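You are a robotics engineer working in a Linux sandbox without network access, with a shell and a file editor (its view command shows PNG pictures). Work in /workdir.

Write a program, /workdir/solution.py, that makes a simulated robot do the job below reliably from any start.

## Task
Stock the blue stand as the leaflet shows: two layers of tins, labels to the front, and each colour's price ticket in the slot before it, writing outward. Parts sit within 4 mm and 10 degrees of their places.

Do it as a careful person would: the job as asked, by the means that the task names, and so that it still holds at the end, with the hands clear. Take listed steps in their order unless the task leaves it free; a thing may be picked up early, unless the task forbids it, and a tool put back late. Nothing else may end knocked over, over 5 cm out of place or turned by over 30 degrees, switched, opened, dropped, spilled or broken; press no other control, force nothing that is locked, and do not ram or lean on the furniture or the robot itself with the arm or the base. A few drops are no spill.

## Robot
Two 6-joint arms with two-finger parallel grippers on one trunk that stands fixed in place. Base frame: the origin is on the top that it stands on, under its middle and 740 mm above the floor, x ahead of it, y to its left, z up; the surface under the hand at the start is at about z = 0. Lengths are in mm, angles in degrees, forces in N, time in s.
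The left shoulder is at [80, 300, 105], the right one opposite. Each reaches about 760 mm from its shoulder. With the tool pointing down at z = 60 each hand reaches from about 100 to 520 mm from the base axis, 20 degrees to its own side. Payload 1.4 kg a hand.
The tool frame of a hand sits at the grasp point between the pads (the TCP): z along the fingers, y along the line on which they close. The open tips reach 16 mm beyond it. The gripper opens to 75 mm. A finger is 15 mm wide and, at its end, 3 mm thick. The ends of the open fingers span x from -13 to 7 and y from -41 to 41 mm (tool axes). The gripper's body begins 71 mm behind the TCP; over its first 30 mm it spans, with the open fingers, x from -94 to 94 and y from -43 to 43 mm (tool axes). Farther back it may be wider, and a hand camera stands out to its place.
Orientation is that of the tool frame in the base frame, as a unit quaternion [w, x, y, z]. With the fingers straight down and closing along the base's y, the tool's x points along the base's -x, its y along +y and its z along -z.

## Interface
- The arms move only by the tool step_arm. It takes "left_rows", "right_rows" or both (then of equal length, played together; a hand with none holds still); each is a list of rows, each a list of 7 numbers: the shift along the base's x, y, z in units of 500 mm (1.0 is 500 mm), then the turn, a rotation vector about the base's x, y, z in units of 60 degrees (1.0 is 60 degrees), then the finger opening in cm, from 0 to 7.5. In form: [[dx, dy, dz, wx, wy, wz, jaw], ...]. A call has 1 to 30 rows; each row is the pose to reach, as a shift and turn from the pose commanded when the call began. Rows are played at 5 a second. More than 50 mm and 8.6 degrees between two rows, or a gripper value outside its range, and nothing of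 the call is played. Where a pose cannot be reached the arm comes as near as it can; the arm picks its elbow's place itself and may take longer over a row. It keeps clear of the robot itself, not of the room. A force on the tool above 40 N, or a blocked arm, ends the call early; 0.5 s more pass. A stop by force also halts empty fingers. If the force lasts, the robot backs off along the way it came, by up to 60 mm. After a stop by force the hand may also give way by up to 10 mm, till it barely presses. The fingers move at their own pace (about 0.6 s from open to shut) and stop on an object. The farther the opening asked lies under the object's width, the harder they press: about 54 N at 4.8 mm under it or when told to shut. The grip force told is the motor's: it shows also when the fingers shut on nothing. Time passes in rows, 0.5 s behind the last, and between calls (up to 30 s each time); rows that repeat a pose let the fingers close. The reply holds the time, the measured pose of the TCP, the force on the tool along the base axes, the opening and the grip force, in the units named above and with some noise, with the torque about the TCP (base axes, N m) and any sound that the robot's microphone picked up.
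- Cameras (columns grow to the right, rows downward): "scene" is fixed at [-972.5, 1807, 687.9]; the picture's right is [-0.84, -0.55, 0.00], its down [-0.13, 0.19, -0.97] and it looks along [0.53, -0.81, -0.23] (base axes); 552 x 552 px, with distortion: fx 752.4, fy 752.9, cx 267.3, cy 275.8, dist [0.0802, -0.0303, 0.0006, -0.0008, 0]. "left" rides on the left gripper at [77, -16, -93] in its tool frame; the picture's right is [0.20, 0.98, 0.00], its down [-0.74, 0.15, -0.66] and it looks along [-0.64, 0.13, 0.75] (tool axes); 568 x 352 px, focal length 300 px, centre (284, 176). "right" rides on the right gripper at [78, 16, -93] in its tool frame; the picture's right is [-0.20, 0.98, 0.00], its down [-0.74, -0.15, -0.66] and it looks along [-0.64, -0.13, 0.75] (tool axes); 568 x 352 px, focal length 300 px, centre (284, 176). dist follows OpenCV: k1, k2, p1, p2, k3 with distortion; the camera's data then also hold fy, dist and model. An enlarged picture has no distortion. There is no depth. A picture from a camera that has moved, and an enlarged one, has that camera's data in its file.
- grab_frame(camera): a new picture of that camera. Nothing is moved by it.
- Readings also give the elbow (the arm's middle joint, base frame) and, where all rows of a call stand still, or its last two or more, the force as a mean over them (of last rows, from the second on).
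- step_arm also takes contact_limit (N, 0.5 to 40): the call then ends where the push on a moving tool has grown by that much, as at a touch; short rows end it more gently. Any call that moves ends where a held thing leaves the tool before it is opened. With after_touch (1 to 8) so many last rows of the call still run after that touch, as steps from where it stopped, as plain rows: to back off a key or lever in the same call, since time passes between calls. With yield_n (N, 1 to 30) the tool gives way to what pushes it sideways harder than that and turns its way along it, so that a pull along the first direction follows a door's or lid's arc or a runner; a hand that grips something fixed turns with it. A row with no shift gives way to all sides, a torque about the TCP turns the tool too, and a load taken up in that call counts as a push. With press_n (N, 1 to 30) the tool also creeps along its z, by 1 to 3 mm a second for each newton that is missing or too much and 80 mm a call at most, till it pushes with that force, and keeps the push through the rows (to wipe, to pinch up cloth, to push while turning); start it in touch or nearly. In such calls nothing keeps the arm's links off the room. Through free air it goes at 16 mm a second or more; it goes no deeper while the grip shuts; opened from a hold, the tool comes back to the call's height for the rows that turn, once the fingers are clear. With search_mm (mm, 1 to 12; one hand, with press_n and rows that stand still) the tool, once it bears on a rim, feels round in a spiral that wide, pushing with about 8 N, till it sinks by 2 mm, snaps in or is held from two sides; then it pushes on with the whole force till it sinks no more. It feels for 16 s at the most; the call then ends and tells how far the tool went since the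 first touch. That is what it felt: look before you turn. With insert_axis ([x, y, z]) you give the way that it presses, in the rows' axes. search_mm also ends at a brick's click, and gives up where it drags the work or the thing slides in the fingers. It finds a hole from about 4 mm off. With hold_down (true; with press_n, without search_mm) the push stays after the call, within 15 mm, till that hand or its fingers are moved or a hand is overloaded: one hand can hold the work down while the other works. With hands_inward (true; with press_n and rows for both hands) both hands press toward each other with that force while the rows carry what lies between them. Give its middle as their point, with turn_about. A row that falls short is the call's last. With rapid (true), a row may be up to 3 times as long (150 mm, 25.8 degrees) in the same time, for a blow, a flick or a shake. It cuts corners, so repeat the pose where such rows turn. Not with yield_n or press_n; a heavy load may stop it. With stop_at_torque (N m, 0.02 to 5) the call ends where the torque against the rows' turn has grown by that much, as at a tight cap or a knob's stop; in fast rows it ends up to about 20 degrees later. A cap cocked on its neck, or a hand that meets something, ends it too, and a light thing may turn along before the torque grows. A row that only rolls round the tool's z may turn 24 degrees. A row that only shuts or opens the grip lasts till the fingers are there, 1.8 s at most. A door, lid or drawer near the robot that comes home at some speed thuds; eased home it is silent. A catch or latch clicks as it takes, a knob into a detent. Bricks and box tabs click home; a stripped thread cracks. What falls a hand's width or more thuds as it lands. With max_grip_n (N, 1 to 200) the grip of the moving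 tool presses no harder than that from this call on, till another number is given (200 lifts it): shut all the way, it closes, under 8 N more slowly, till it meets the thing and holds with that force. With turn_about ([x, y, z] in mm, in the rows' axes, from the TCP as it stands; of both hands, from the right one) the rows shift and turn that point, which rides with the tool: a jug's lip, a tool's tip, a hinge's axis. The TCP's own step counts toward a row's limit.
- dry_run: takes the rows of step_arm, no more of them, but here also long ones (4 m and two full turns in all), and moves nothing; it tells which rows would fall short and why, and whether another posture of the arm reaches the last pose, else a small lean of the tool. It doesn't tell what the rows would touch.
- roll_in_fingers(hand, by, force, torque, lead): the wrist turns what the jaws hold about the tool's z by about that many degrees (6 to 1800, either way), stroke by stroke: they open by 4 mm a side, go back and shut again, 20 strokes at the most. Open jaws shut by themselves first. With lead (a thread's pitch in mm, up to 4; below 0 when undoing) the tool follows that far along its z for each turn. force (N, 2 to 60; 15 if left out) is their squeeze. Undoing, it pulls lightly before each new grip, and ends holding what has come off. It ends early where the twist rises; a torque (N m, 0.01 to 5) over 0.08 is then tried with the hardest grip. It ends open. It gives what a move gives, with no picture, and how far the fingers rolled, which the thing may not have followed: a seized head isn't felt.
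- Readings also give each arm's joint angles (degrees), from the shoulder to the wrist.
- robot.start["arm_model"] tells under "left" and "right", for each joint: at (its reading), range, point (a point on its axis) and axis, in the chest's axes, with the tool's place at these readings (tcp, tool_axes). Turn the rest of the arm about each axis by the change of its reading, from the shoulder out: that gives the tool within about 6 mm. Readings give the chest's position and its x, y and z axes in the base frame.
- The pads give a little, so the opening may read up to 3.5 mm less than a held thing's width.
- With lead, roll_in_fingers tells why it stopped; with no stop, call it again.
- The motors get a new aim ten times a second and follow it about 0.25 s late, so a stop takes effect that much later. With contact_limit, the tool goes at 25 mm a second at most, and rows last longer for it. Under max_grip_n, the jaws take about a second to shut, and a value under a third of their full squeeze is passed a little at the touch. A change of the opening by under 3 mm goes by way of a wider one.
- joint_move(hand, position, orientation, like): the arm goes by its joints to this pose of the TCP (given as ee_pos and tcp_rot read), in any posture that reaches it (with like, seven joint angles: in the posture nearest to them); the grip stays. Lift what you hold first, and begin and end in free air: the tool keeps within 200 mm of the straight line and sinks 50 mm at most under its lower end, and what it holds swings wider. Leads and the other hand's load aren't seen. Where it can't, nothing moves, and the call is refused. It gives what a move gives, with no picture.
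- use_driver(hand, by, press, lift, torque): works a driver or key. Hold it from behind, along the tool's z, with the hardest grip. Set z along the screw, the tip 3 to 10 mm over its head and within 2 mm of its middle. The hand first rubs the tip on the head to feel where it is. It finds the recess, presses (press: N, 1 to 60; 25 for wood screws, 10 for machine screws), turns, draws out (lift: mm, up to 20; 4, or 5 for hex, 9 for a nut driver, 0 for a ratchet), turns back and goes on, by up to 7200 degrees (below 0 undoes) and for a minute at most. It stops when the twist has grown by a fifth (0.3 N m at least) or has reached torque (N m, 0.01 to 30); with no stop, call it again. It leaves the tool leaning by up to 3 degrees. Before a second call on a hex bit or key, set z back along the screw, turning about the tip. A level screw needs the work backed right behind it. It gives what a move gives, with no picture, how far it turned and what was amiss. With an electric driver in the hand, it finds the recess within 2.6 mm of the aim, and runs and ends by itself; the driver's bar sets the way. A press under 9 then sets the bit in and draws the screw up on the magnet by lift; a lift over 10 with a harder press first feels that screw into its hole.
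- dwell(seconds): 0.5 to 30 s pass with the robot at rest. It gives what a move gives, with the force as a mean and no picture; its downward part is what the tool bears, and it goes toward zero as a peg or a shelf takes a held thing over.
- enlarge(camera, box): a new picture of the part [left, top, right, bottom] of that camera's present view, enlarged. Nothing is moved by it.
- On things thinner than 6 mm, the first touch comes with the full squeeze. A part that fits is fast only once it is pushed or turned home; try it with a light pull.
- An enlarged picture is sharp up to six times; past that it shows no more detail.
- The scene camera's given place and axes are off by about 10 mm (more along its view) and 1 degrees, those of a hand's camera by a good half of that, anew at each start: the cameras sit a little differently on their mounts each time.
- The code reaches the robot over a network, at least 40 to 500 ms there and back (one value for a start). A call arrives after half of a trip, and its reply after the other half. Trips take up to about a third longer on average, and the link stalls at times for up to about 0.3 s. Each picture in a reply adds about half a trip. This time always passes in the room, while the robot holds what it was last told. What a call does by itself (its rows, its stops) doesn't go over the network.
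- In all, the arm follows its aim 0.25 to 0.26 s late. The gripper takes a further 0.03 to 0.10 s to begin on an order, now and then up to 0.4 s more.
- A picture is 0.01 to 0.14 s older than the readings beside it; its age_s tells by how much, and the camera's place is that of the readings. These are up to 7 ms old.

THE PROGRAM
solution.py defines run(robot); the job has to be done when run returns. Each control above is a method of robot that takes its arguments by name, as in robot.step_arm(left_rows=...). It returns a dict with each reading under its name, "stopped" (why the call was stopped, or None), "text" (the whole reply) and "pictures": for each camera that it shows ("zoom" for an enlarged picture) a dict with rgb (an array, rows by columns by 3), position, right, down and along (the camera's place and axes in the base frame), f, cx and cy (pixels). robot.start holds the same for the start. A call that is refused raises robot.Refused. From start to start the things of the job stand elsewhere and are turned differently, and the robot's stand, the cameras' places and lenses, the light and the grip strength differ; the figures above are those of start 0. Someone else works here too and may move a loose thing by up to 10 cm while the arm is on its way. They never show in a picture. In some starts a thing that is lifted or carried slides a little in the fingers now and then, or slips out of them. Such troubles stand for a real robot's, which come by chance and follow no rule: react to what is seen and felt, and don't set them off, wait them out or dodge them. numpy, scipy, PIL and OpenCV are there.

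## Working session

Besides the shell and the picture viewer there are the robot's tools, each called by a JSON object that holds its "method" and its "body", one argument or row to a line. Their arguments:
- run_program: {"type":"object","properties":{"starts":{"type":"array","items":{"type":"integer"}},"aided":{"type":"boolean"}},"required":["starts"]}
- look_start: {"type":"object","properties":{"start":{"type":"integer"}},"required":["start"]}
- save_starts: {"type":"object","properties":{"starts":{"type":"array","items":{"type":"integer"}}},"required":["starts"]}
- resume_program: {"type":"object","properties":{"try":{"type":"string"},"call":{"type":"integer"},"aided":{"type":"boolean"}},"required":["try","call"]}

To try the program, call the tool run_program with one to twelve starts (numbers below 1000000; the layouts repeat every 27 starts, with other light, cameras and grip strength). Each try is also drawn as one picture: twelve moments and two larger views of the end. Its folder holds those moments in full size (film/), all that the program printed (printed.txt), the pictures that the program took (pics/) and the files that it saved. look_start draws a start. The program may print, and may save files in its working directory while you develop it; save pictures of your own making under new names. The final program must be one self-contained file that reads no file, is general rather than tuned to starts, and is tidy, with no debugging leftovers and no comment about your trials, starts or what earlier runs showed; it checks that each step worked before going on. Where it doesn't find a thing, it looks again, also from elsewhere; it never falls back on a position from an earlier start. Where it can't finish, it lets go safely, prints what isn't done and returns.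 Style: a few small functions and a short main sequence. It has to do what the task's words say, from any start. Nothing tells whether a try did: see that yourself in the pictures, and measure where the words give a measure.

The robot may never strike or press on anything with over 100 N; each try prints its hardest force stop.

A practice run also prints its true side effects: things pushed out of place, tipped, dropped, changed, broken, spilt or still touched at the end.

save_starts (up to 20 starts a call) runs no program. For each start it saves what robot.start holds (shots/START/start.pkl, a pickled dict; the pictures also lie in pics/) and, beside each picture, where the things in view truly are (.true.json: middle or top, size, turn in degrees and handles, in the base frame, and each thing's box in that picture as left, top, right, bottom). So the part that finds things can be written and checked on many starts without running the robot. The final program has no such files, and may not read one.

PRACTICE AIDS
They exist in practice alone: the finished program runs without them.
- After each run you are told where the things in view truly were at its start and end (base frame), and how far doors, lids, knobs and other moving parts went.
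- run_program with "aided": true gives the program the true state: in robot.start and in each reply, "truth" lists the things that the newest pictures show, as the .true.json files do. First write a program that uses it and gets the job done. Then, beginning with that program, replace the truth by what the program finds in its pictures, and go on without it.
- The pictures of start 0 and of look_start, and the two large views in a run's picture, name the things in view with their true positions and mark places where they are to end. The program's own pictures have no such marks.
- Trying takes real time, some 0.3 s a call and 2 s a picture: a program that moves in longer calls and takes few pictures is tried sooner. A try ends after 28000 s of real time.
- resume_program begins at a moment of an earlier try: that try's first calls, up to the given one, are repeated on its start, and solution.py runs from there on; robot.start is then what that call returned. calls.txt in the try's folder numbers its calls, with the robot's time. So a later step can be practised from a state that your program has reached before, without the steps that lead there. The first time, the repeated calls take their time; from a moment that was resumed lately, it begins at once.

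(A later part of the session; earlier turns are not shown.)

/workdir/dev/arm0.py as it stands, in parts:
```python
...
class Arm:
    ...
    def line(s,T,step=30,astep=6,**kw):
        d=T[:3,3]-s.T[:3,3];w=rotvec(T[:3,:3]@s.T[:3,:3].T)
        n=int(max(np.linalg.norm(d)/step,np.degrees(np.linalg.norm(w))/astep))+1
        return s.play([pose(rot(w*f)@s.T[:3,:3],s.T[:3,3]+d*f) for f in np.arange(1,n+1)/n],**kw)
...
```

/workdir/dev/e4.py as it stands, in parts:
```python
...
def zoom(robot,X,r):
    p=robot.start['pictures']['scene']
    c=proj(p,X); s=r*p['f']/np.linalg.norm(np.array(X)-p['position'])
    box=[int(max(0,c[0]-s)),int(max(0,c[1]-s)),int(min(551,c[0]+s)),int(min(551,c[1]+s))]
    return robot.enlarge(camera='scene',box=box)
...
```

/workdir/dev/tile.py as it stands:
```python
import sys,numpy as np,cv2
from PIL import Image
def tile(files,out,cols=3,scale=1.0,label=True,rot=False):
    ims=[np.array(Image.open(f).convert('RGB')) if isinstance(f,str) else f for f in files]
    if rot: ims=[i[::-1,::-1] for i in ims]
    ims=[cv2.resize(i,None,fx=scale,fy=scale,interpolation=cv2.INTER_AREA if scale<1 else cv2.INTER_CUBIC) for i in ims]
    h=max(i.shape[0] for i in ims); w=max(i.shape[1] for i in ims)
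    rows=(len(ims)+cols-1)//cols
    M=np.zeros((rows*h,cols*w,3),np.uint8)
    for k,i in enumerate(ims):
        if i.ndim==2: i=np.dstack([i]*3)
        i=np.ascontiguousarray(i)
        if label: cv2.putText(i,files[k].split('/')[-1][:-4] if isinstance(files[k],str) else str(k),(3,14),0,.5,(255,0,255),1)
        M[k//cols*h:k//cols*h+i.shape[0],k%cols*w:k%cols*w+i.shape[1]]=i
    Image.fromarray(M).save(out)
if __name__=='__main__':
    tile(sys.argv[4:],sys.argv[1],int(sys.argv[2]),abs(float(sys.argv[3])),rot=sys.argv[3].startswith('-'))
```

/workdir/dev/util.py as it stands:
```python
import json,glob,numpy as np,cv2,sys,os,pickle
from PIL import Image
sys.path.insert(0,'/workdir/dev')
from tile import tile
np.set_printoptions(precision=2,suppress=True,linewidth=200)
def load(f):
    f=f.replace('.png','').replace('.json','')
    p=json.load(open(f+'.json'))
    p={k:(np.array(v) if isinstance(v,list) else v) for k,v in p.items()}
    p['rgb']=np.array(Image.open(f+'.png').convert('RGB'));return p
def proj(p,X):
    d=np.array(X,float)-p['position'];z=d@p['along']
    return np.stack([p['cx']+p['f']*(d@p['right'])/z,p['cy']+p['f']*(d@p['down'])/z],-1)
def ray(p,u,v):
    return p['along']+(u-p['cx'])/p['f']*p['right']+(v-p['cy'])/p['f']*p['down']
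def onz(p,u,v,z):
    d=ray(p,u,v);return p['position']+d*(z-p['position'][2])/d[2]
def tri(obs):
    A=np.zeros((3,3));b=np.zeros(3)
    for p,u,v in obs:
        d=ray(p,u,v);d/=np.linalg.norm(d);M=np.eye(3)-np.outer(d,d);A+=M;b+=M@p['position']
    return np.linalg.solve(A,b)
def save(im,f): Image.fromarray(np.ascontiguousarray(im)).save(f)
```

```bash
cd /workdir; cat > src/a_geom.py <<'E'
"""Stock the blue stand: two layers of tins, labels to the front, then the four price tickets."""
import cv2
import numpy as np
from scipy.ndimage import gaussian_filter1d
from scipy.spatial import ConvexHull
from scipy.spatial.transform import Rotation

DEG = np.pi / 180
RNG = np.random.default_rng(0)


# ---------------------------------------------------------------- poses (4 x 4 matrices, also stacked)

def pose(rotation, position):
    T = np.zeros(np.broadcast_shapes(np.shape(rotation)[:-2], np.shape(position)[:-1]) + (4, 4))
    T[..., :3, :3], T[..., :3, 3], T[..., 3, 3] = rotation, position, 1
    return T


def shift(x=0, y=0, z=0):
    return pose(np.eye(3), np.stack(np.broadcast_arrays(x, y, z), -1))


def turn(axis, angle):
    i, j = (axis + 1) % 3, (axis + 2) % 3
    T = np.tile(np.eye(4), np.shape(angle) + (1, 1))
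    T[..., i, i] = T[..., j, j] = np.cos(angle)
    T[..., j, i] = np.sin(angle)
    T[..., i, j] = -T[..., j, i]
    return T


def inv(T):
    back = np.swapaxes(T[..., :3, :3], -1, -2)
    return pose(back, -(back @ T[..., :3, 3:])[..., 0])


def apply(T, points):
    return np.asarray(points) @ np.swapaxes(T[..., :3, :3], -1, -2) + T[..., None, :3, 3]


def from_vector(v):
    """Pose from a shift and a rotation vector."""
    v = np.array(v, float)
    return pose(Rotation.from_rotvec(v[..., 3:]).as_matrix(), v[..., :3])


def to_vector(T):
    return np.concatenate([T[..., :3, 3], Rotation.from_matrix(T[..., :3, :3]).as_rotvec()], -1)


def norm(v):
    return np.linalg.norm(v, axis=-1)


def grid(*axes):
    return np.stack(np.meshgrid(*axes, indexing='ij'), -1).reshape(-1, len(axes)).astype(float)


# ---------------------------------------------------------------- kinematics

UPPER, FORE, WRIST, TCP = 264.0, 252.2, 74.0, shift(44, 0, 166.3)
CHAIN = [(shift(), 2), (shift(20), 1), (shift(z=UPPER), 1), (shift(z=FORE), 1), (shift(z=WRIST), 0), (shift(), 2)]
LIMITS = np.array([[-140, -80, 5, -74, -75, -118], [140, 110, 155, 101.7, 75, 118]]) * DEG


def links(base, q):
    """The frames of the six joints and, last, of the tool."""
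    frames = [base]
    for i, (offset, axis) in enumerate(CHAIN):
        frames.append(frames[-1] @ offset @ turn(axis, q[..., i]))
    return frames[1:] + [frames[-1] @ TCP]


def joints(base, T):
    """Joint angles for a tool pose; out of reach, the elbow is straight."""
    T = inv(base) @ T @ inv(TCP)
    swing = np.arctan2(T[..., 1, 3], T[..., 0, 3])
    T = turn(2, -swing) @ T
    pitch = np.arctan2(T[..., 0, 2], T[..., 2, 2]) % (2 * np.pi)
    out, up = T[..., 0, 3] - 20 - WRIST * np.sin(pitch), T[..., 2, 3] - WRIST * np.cos(pitch)
    elbow = np.arccos(np.clip((out ** 2 + up ** 2 - UPPER ** 2 - FORE ** 2) / (2 * UPPER * FORE), -1, 1))
    shoulder = np.arctan2(out, up) - np.arctan2(FORE * np.sin(elbow), UPPER + FORE * np.cos(elbow))
    return np.stack([swing, shoulder, elbow, pitch - shoulder - elbow, -np.arcsin(np.clip(T[..., 1, 2], -1, 1)),
                     np.arctan2(T[..., 1, 0], T[..., 1, 1])], -1)


def margin(q):
    """Degrees left to the nearest joint limit."""
    return np.minimum(q - LIMITS[0], LIMITS[1] - q).min(-1) / DEG


def grip(azimuth, tilt):
    """Fingers down, closing level; the camera looks toward azimuth and the fingers lean that way by tilt."""
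    return turn(2, azimuth) @ turn(1, np.pi - tilt)

E
cat > dev/t3.py <<'E'
import sys;sys.path.insert(0,'/workdir/dev')
from util import *
exec(open('/workdir/src/a_geom.py').read())
base=shift(60,300,105)
ims=[]
for s in (4,13,23):
    Ts=[np.array(eval(l[2:])) for l in open(f'runs/008_start{s}/printed.txt') if l.startswith('T ')]
    for T,f in zip(Ts,sorted(glob.glob(f'runs/008_start{s}/pics/*zoom.png'))):
        p=load(f);q=joints(base,T);F=links(base,q);print(q/DEG,np.abs(F[-1]-T).max())
        im=cv2.resize(p['rgb'],None,fx=1.4,fy=1.4)
        def L(a,b,c): 
            u=proj(p,np.array([a,b]))*1.4;cv2.line(im,tuple(u[0].astype(int)),tuple(u[1].astype(int)),c,1,cv2.LINE_AA)
        for a,b in zip(F,F[1:]): L(a[:3,3],b[:3,3],(0,255,0))
        L(*apply(F[3],[[0,0,74],[-80,0,74]]),(255,0,0));L(*apply(F[3],[[0,-40,0],[0,40,0]]),(255,255,0))
        L(*apply(T,[[0,-39,16],[0,39,16]]),(0,255,255));L(*apply(T,[[-44,0,-166],[-44,0,-71]]),(0,255,255))
        L(*apply(T,[[77,-16,-93],[0,0,0]]),(255,0,255))
        ims.append(im)
tile(ims[:4],'dev/a.png',2)
E
python3 dev/t3.py
```

```text
[-31.6  -33.09 109.52  46.1   53.87  43.11] 2.842170943040401e-14
[-32.09 -44.13 125.91  40.2   53.43 117.71] 6.394884621840902e-14
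[-31.04 -34.5  111.49  44.97  54.56  47.49] 8.526512829121202e-14
[-31.19 -44.09 126.9   39.2   54.74 116.5 ] 5.684341886080802e-14
[-31.45 -31.45 107.65  48.26  53.03  41.5 ] 5.684341886080802e-14
[-32.8  -43.27 123.45  43.42  52.27 117.71] 8.526512829121202e-14
```

View /workdir/dev/a.png

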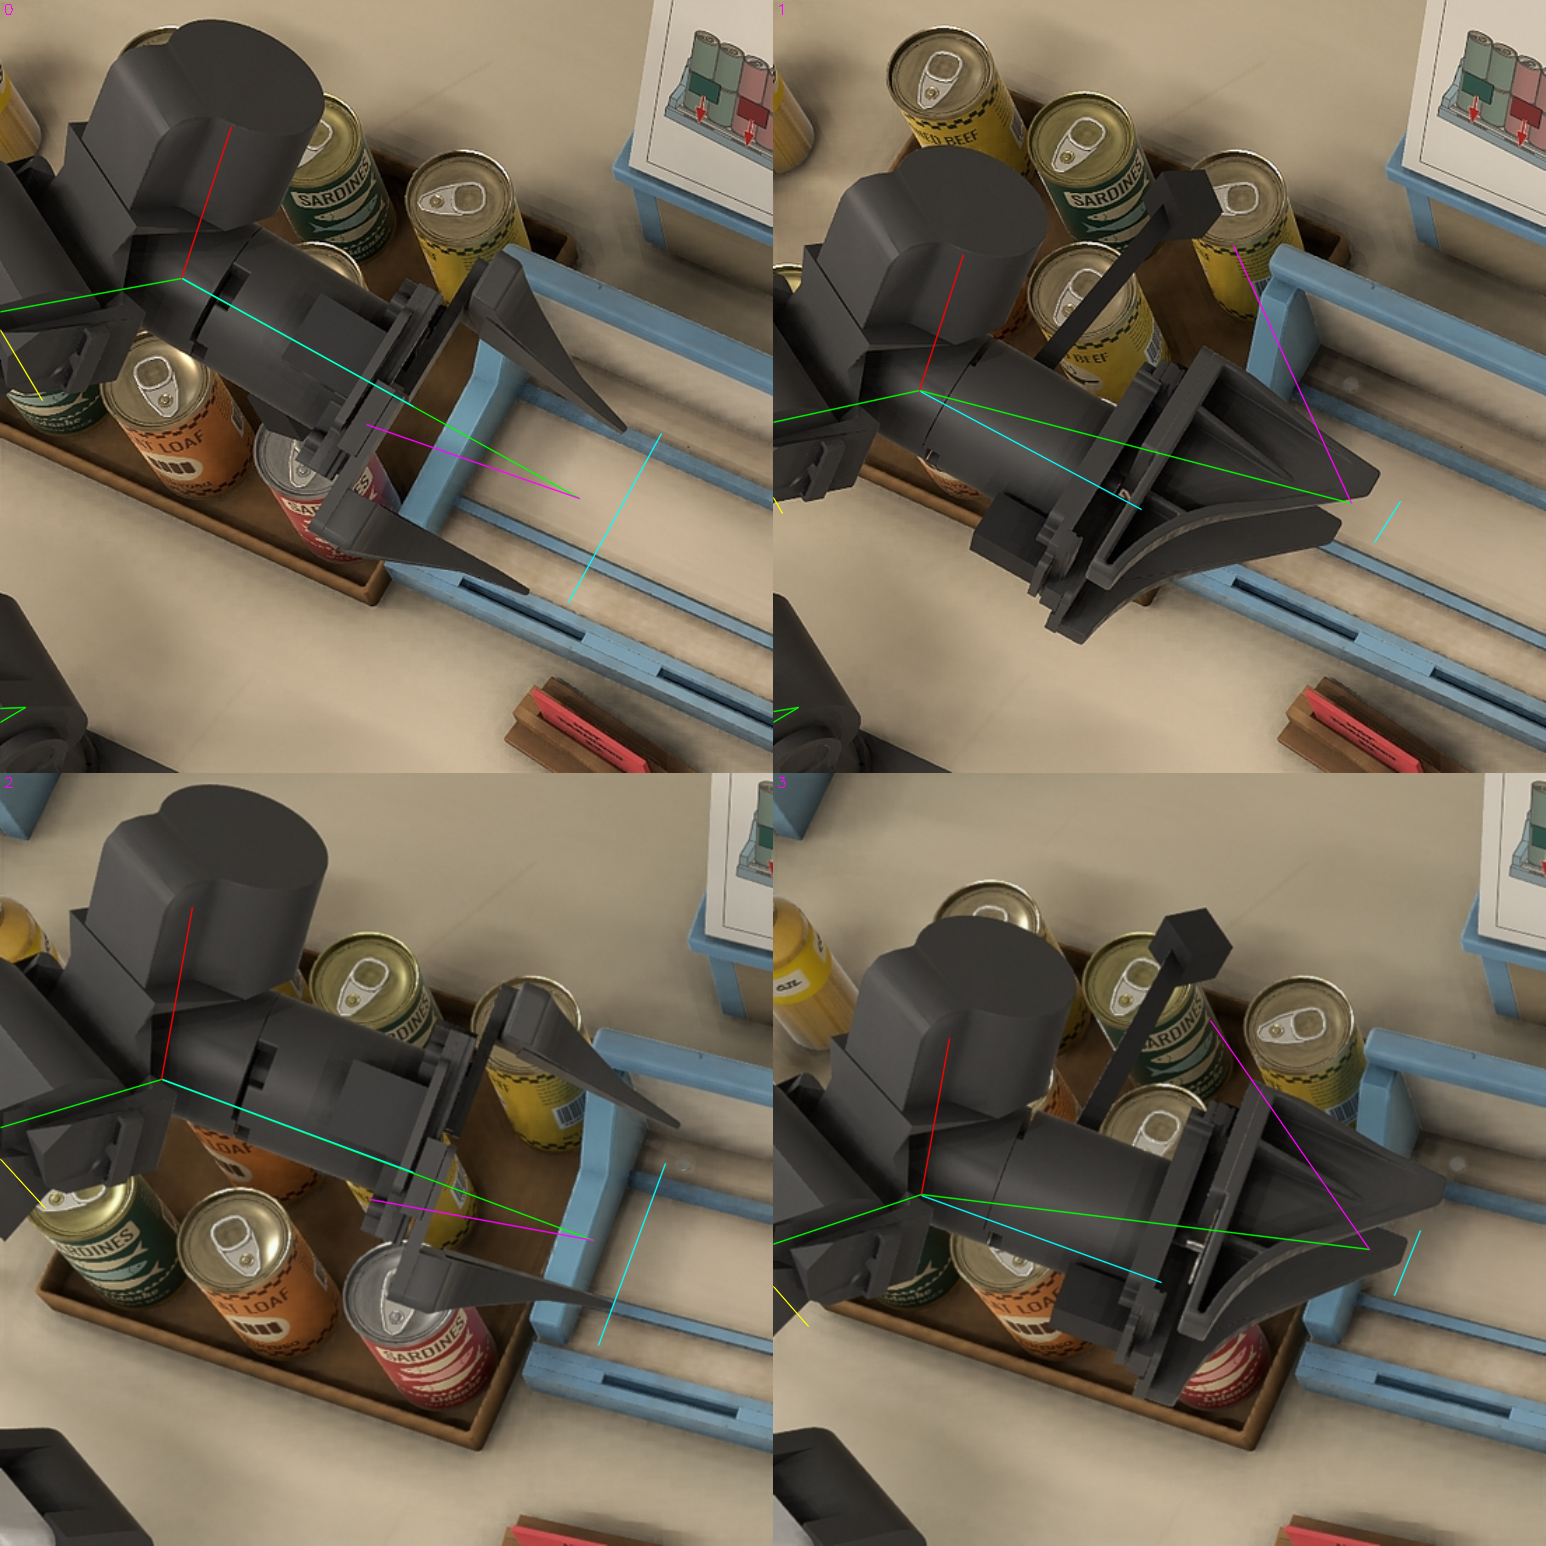

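```bash
cd /workdir; cat > dev/t2.py <<'E'
import pickle,numpy as np,glob,json
np.set_printoptions(precision=0,suppress=True,linewidth=200)
for f in sorted(glob.glob('shots/*/start.pkl'),key=lambda f:int(f.split('/')[1])):
    s=pickle.load(open(f,'rb'));th={}
    for c in ('left','right','scene'):
        for t in json.load(open(f.replace('start.pkl',f'pics/000_{c}.true.json')))['things']: th[tuple(t['centre'])]=t
    tins=np.array([k for k,t in th.items() if 'tin' in t['name']]);tk=np.array([k for k,t in th.items() if 'ticket' in t['name']])
    L=tins[tins[:,1]>0];R=tins[tins[:,1]<0]
    print(f.split('/')[1].rjust(2),np.array(s['left_ee_pos']),np.array(s['right_ee_pos']),len(tins),'L',L.min(0)[:2],L.max(0)[:2],'R',R.min(0)[:2],R.max(0)[:2],'tk',tk[:,:2].tolist(),[t['yaw'] for t in th.values() if 'ticket' in t['name']][:1],set(tins[:,2]))
E
python3 dev/t2.py | sed 's/\.0//g; s/np.float64//'
```

```text
 0 [397. 296. 112.] [ 399. -296.  119.] 13 L [220. 235.] [375. 406.] R [ 209. -499.] [ 359. -331.] tk [[156, -61], [94, 128], [188, -156]] [-72] {(48)}
 1 [397. 296. 112.] [ 398. -296.  119.] 13 L [241. 249.] [395. 419.] R [ 257. -509.] [ 410. -338.] tk [[154, -149], [176, 50], [143, -248]] [-96] {(48)}
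 2 [399. 296. 111.] [ 399. -296.  118.] 13 L [228. 127.] [388. 303.] R [ 207. -607.] [ 368. -429.] tk [[168, -204], [201, -8], [152, -303]] [-99] {(48)}
 3 [399. 296. 115.] [ 397. -297.  120.] 13 L [265. 330.] [424. 505.] R [ 226. -404.] [ 376. -236.] tk [[131, -1], [190, 190], [102, -96]] [-107] {(48)}
 4 [400. 296. 112.] [ 399. -296.  119.] 13 L [249. 225.] [398. 391.] R [ 322. -507.] [ 473. -338.] tk [[161, -147], [191, 50], [146, -245]] [-99] {(48)}
 5 [400. 296. 112.] [ 398. -297.  119.] 15 L [245. 325.] [399. 495.] R [ 232. -404.] [ 386. -231.] tk [[124, -8]] [-107] {(48)}
 6 [398. 297. 113.] [ 398. -297.  120.] 14 L [186. 149.] [341. 320.] R [ 189. -605.] [ 340. -435.] tk [[151, -230], [155, -30]] [-91] {(48)}
 8 [398. 296. 130.] [ 398. -297.  126.] 13 L [294. 150.] [448. 320.] R [ 215. -610.] [ 365. -442.] tk [[188, -100], [209, 98], [177, -199]] [-96] {(48)}
 9 [397. 297. 115.] [ 229. -505.  121.] 13 L [262. 121.] [442. 314.] R [ 260. -604.] [ 419. -427.] tk [[150, -236], [149, -37], [150, -336]] [-90] {(48)}
10 [398. 296. 112.] [ 398. -297.  119.] 13 L [232. 232.] [386. 402.] R [ 174. -506.] [ 335. -329.] tk [[155, -112], [170, 86], [147, -211]] [-94] {(48)}
11 [399. 297. 113.] [ 399. -297.  119.] 13 L [260. 254.] [411. 423.] R [ 213. -504.] [ 362. -336.] tk [[155, -49], [122, 148], [172, -147]] [-80] {(48)}
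12 [399. 297. 112.] [ 399. -296.  120.] 13 L [186. 141.] [337. 309.] R [ 219. -595.] [ 370. -427.] tk [[176, -218], [185, -19], [172, -318]] [-93] {(48)}
13 [399. 297. 114.] [ 399. -296.  119.] 13 L [231. 176.] [389. 350.] R [ 214. -555.] [ 375. -376.] tk [[157, -123], [147, 76], [162, -223]] [-87] {(48)}
14 [400. 296. 111.] [ 398. -296.  120.] 13 L [337. 228.] [491. 399.] R [ 186. -505.] [ 343. -322.] tk [[175, -107], [186, 92], [170, -207]] [-93] {(48)}
15 [398. 297. 113.] [ 398. -296.  120.] 13 L [207. 150.] [356. 316.] R [ 198. -603.] [ 356. -427.] tk [[174, -172], [185, 27], [169, -271]] [-93] {(48)}
16 [399. 297. 124.] [ 229. -506.  124.] 13 L [218. 129.] [390. 315.] R [ 259. -603.] [ 421. -423.] tk [[165, -211], [181, -12], [156, -310]] [-95] {(48)}
17 [399. 297. 112.] [ 296. -430.  117.] 13 L [232. 242.] [381. 409.] R [ 189. -504.] [ 340. -336.] tk [[173, -103], [140, 93], [190, -202]] [-80] {(48)}
18 [398. 296. 118.] [ 398. -296.  119.] 13 L [316. 171.] [490. 360.] R [ 213. -554.] [ 362. -386.] tk [[169, -150], [182, 49], [162, -249]] [-94] {(48)}
19 [397. 297. 114.] [ 298. -426.  120.] 13 L [218. 246.] [373. 417.] R [ 176. -503.] [ 326. -335.] tk [[148, -104], [137, 94], [153, -204]] [-87] {(48)}
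20 [398. 296. 112.] [ 398. -296.  119.] 13 L [238. 135.] [404. 316.] R [ 196. -606.] [ 351. -435.] tk [[182, -224], [161, -26], [192, -323]] [-84] {(48)}
21 [398. 297. 102.] [ 293. -430.  116.] 13 L [195. 245.] [365. 409.] R [ 206. -505.] [ 356. -336.] tk [[161, -81], [171, 118], [157, -180]] [-93] {(48)}
22 [400. 296. 111.] [ 400. -296.  130.] 13 L [309. 226.] [463. 397.] R [ 176. -501.] [ 327. -333.] tk [[207, -128], [208, 71], [207, -228]] [-90] {(48)}
23 [397. 296. 111.] [ 399. -296.  117.] 13 L [307. 194.] [456. 361.] R [ 164. -553.] [ 320. -379.] tk [[149, -161], [163, 38], [143, -260]] [-94] {(48)}
24 [393. 296. 113.] [ 398. -297.  119.] 13 L [210. 149.] [360. 316.] R [ 146. -594.] [ 299. -424.] tk [[194, -165], [190, 34], [196, -264]] [-89] {(48)}
25 [398. 296. 114.] [ 397. -297.  120.] 14 L [200. 330.] [368. 513.] R [ 244. -401.] [ 393. -233.] tk [[128, -2], [104, -99]] [-104] {(48)}
26 [392. 296. 114.] [ 399. -296.  119.] 13 L [210. 234.] [362. 402.] R [ 213. -504.] [ 362. -336.] tk [[187, -138], [167, 60], [197, -237]] [-84] {(48)}
34 [196. 628. 111.] [ 398. -297.  119.] 13 L [283. 349.] [436. 519.] R [ 295. -407.] [ 445. -237.] tk [[134, -32], [175, 163], [113, -130]] [-102] {(48)}
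```

```bash
cd /workdir; cat > dev/e5.py <<'E'
import pickle
def box(lo, hi): return grid(*zip(lo, hi))
def hull(points): return np.unique(ConvexHull(points).equations.round(6), axis=0)
def distance(parts, X):
    planes = np.vstack(parts).astype(np.float32); starts = np.cumsum([0] + [len(p) for p in parts[:-1]])
    d = planes[:, :3] @ X.reshape(-1, 3).T.astype(np.float32) + planes[:, 3:]
    return np.min([d[s:s+len(p)].max(0) for s, p in zip(starts, parts)], 0).reshape(X.shape[:-1])
def depth(parts, origin, D):
    out = np.full(D.shape[:-1], np.inf)
    for p in parts:
        k = D @ p[:, :3].T; t = -(p[:, :3] @ origin + p[:, 3]) / np.where(abs(k) < 1e-9, 1e-9, k)
        a, b = np.where(k < 0, t, 0).max(-1), np.where(k >= 0, t, 1e9).min(-1)
        out = np.minimum(out, np.where(a < b, a, np.inf))
    return out
def fingers(gap):
    v = np.vstack([box((-11, 0, 15), (5, 3, 16)), box((-88, 0, -80), (14, 22, -62))]) + [0, gap / 2, 0]
    return [v, v * [1, -1, 1]]
def cam(p): return pose(Rotation.from_matrix(np.array([p['right'], p['down'], p['along']]).T).as_matrix(), p['position'])
LOG = []
class Arm:
    def __init__(s, robot, name):
        s.robot, s.name = robot, name; s.side = 1 if name == 'left' else -1
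        s.base = shift(60, 300 * s.side, 105); s.take(robot.start); s.aim = s.reading; s.jaw = 75
        s.mount = inv(s.reading) @ cam(robot.start['pictures'][name])
    def take(s, o):
        w, *v = o[s.name + '_tcp_rot']
        s.reading = pose(Rotation.from_quat(v + [w]).as_matrix(), o[s.name + '_ee_pos']); s.q = joints(s.base, s.reading); s.gap = o[s.name + '_finger_gap']
    def move(s, path, step=35):
        path = np.vstack([s.q, path]); dense = np.vstack([np.linspace(a, b, 20) for a, b in zip(path, path[1:])])
        T = links(s.base, dense)[-1]; d = to_vector(inv(T[:-1]) @ T[1:])
        arc = np.r_[0, np.cumsum(np.maximum(norm(d[:, :3]), norm(d[:, 3:]) * 300))]
        at = np.linspace(0, arc[-1], int(arc[-1] / step) + 2)[1:]
        T = links(s.base, np.array([np.interp(at, arc, c) for c in dense.T]).T)[-1]
        for i in range(0, len(T), 30):
            P = T[i:i + 30]
            rows = np.c_[(P[:, :3, 3] - s.aim[:3, 3]) / 500, to_vector(P @ inv(s.aim))[:, 3:] / DEG / 60, [s.jaw / 10] * len(P)]
            o = s.robot.step_arm(**{s.name + '_rows': rows.tolist()}); s.take(o); s.aim = P[-1]
            if o['stopped']: print('STOP', o['stopped']); s.aim = s.reading; break
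        s.prev = path[-2]
    def snap(s, tag):
        o = s.robot.grab_frame(camera=s.name); p = dict(o['pictures'][s.name]); p['rgb'] = np.array(p['rgb'])
        LOG.append(dict(tag=tag, arm=s.name, pic=p, q=s.q, prev=s.prev, aim=joints(s.base, s.aim), gap=s.gap, truth=o.get('truth'), mount=s.mount))
def safe(arm, q):
    F = links(arm.base, q)
    X = np.concatenate([apply(F[-1], [[0, 40, 16], [0, -40, 16], [85, 0, -103], [-88, 50, -71], [-88, -50, -71], [-44, 0, -166]]), apply(F[3], [[-95, 0, 74], [0, 0, 0]])], -2)
    parts = [hull(box((-999, -999, -9), (999, 999, 140))), hull(box((385, -999, 0), (999, 999, 330))), hull(box((-60, -60, 0), (60, 60, 999))),
             hull(box((-999, -999, 0), (999, -520, 999))), hull(box((-999, 500, 0), (999, 999, 999))), hull(box((-999, -999, 0), (60, 999, 999)))]
    return (distance(parts, X).min(-1) > 25) & (margin(q) > 4)
def views(arm, targets, n, far):
    q = RNG.uniform([-70, -45, 40, 110, -45, -108], [70, 50, 135, 185, 45, 108], (6000, 6)) * DEG
    q[:, 3] -= q[:, 1] + q[:, 2]; q = q[safe(arm, q)]
    C = links(arm.base, q)[-1] @ arm.mount; P = apply(inv(C), targets); uv = P[..., :2] / np.maximum(P[..., 2:], 1) * 300 + [284, 176]
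    pix = grid(np.arange(0, 568, 8), np.arange(0, 352, 8)); D = np.c_[(pix - [284, 176]) / 300, np.ones(len(pix))] @ arm.mount[:3, :3].T
    free = np.isinf(depth([hull(f) for f in fingers(75)], arm.mount[:3, 3], D)).reshape(71, 44)
    ok = (uv > 20).all(-1) & (uv < [548, 332]).all(-1); i = (uv / 8).astype(int) * ok[..., None]
    d = C[:, None, :3, 3] - targets
    seen = ok & free[i[..., 0], i[..., 1]] & (norm(d) < far) & (d[..., 2] > .55 * norm(d))
    need = np.ones(len(targets)); out = []
    for k in range(n):
        score = seen @ need
        for o in out: score = score * (1 - np.exp(-(norm(q - o) / .7) ** 2))
        b = score.argmax(); out.append(q[b]); need *= 1 - .6 * seen[b]
    return out
def go(arm, q):
    home = np.array([arm.q[0] / 2 + q[0] / 2, -25 * DEG, 85 * DEG, 80 * DEG, 0, arm.q[5] / 2 + q[5] / 2])
    direct = safe(arm, np.linspace(arm.q, q, 30)).all()
    arm.move([q] if direct else [home, q])
def run(robot):
    arms = [Arm(robot, n) for n in ('left', 'right')]
    for a in arms:
        T = shift(z=30) @ a.reading; up = joints(a.base, T)
        a.move([up, joints(a.base, shift(*(np.array([-25 * np.cos(up[0]), -25 * np.sin(up[0]), 60]) + T[:3, 3])) @ grip(up[0], 25 * DEG))])
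        a.move([[a.q[0], -25 * DEG, 85 * DEG, 80 * DEG, 0, 0]]); a.move([[0, -25 * DEG, 85 * DEG, 80 * DEG, 0, 0]])
    for a in arms:
        for tag, targets, n, far in (('stand', grid(np.linspace(210, 370, 4), np.linspace(-300, 200, 11), [20]), 12, 520),
                                     ('tray', grid(np.linspace(150, 490, 8), np.linspace(120, 520, 9) if a.side > 0 else np.linspace(-610, -230, 9), [92]), 6, 420)):
            for q in views(a, targets, n, far):
                go(a, q); a.snap(tag)
        go(a, np.array([0, -25, 85, 80, 0, 0]) * DEG)
    pickle.dump(LOG, open('log.pkl', 'wb'))
E
cat src/a_geom.py dev/e5.py > solution.py
cat > dev/t3.py <<'E'
import pickle,time
exec(open('/workdir/solution.py').read())
np.set_printoptions(precision=0,suppress=True,linewidth=200)
class R: start=pickle.load(open('shots/4/start.pkl','rb'))
for n in ('left','right'):
  a=Arm(R,n)
  for tag, targets, n, far in (('stand', grid(np.linspace(210, 370, 4), np.linspace(-300, 200, 11), [20]), 12, 520),
                                     ('tray', grid(np.linspace(150, 490, 8), np.linspace(120, 520, 9) if a.side > 0 else np.linspace(-610, -230, 9), [92]), 6, 420)):
    t=time.time()
    for q in views(a,targets,n,far): C=links(a.base,q)[-1]@a.mount;print(tag,q/DEG,C[:3,3],C[:3,2]*100)
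    print(time.time()-t)
E
python3 dev/t3.py
```

```text
stand [-37.   1.  72.  97.  27. -26.] [151. 116. 321.] [ 54. -39. -75.]
stand [-50.  -5.  83.  81.  28. -78.] [120.   7. 342.] [ 40. -13. -91.]
stand [-15. -41.  91.  88.  -3.  83.] [201. 387. 338.] [ 50. -74. -44.]
stand [-67.  17.  45.  92. -22.  61.] [284.  70. 352.] [ 15. -79. -60.]
stand [ -14.  -31.  119.   53.   45. -104.] [221. 124. 337.] [ 35. -21. -91.]
stand [ -58.   -1.  100.   22.   18. -103.] [150. -92. 313.] [ 62. -36. -70.]
stand [  -4.  -14.   62.   91.   27. -104.] [285. 151. 495.] [ 43.  17. -89.]
stand [-65. -12.  80.  76. -39. 106.] [291. 139. 423.] [ 20. -52. -83.]
stand [-69.  -7. 100.  24.  -0. 106.] [309.  -8. 307.] [-37. -85. -38.]
stand [  5. -22. 102.  87.  36. -48.] [191. 186. 307.] [ 52.   7. -85.]
stand [ -67.   -2.   65.   72.  -17. -106.] [138. -98. 394.] [ 78.  14. -61.]
stand [-58.  10.  62.  73.   3.  52.] [300.  73. 273.] [  6. -95. -30.]
0.04967379570007324
tray [-11. -43. 106.  93. -38.  69.] [119. 420. 329.] [ 71. -11. -69.]
tray [  5. -42. 108.  68.  40. -85.] [185. 170. 375.] [ 66.   7. -75.]
tray [ 31. -10.  92.  97.  25. -65.] [293. 281. 309.] [  1.  32. -95.]
tray [ -5. -18.  76.  98. -24. -90.] [296. 198. 324.] [ 14.  89. -44.]
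tray [-27. -13.  84.  95.  -7.  37.] [207. 302. 285.] [ 60. -52. -62.]
tray [-26. -31.  93.  90. -17. 104.] [273. 347. 361.] [ 18. -55. -82.]
0.04062223434448242
stand [ 13. -26.  97.  95. -42.  75.] [ 163. -135.  376.] [ 27.   8. -96.]
stand [ 66. -19. 101.  69.  43. -88.] [ 261. -185.  343.] [ 30.  56. -77.]
stand [ 16. -41.  96.  95.  16. -66.] [ 148. -400.  318.] [ 64.  50. -58.]
stand [ 54.   8.  65.  96. -14.  42.] [117. -43. 306.] [ 60.  24. -76.]
stand [-23. -26.  98.  95. -42. 107.] [ 300. -261.  378.] [ -6.  10. -99.]
stand [ 56. -27. 117.  33. -12.  94.] [103.  -4. 295.] [ 74.  25. -62.]
stand [-14.  -6.  50.  97. -35.  85.] [ 297. -214.  503.] [ 52. -24. -82.]
stand [ 62. -15.  78.  96.   7. -95.] [ 278. -167.  350.] [-32.  59. -74.]
stand [ 26. -28.  71.  95.  -8.  96.] [ 162. -109.  448.] [ 59. -29. -75.]
stand [ 65.  -4.  73.  91.  -3. -23.] [ 161. -150.  280.] [ 21.  86. -47.]
stand [-40. -45. 103.  94. -25.  50.] [ 166. -226.  311.] [ 42. -61. -68.]
stand [61. 11. 50. 78.  8. 99.] [174. 123. 386.] [ 74. -12. -66.]
0.038542747497558594
tray [-23. -19.  97.  85. -26.  57.] [ 256. -241.  304.] [ 38. -41. -83.]
tray [   4.  -39.  123.   69.   44. -103.] [ 204. -428.  306.] [ 45.  -1. -89.]
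tray [-60. -29.  85.  97. -26.  32.] [ 180. -305.  340.] [ 35. -74. -57.]
tray [-16. -10.  71.  95.   8. -67.] [ 212. -463.  341.] [ 78.  22. -59.]
tray [ 28. -18.  77.  86.   9. 103.] [258. -76. 376.] [ 47. -55. -69.]
tray [ -3. -31.  88.  96.  21.  73.] [ 224. -220.  294.] [ 23. -89. -40.]
0.049666643142700195
```

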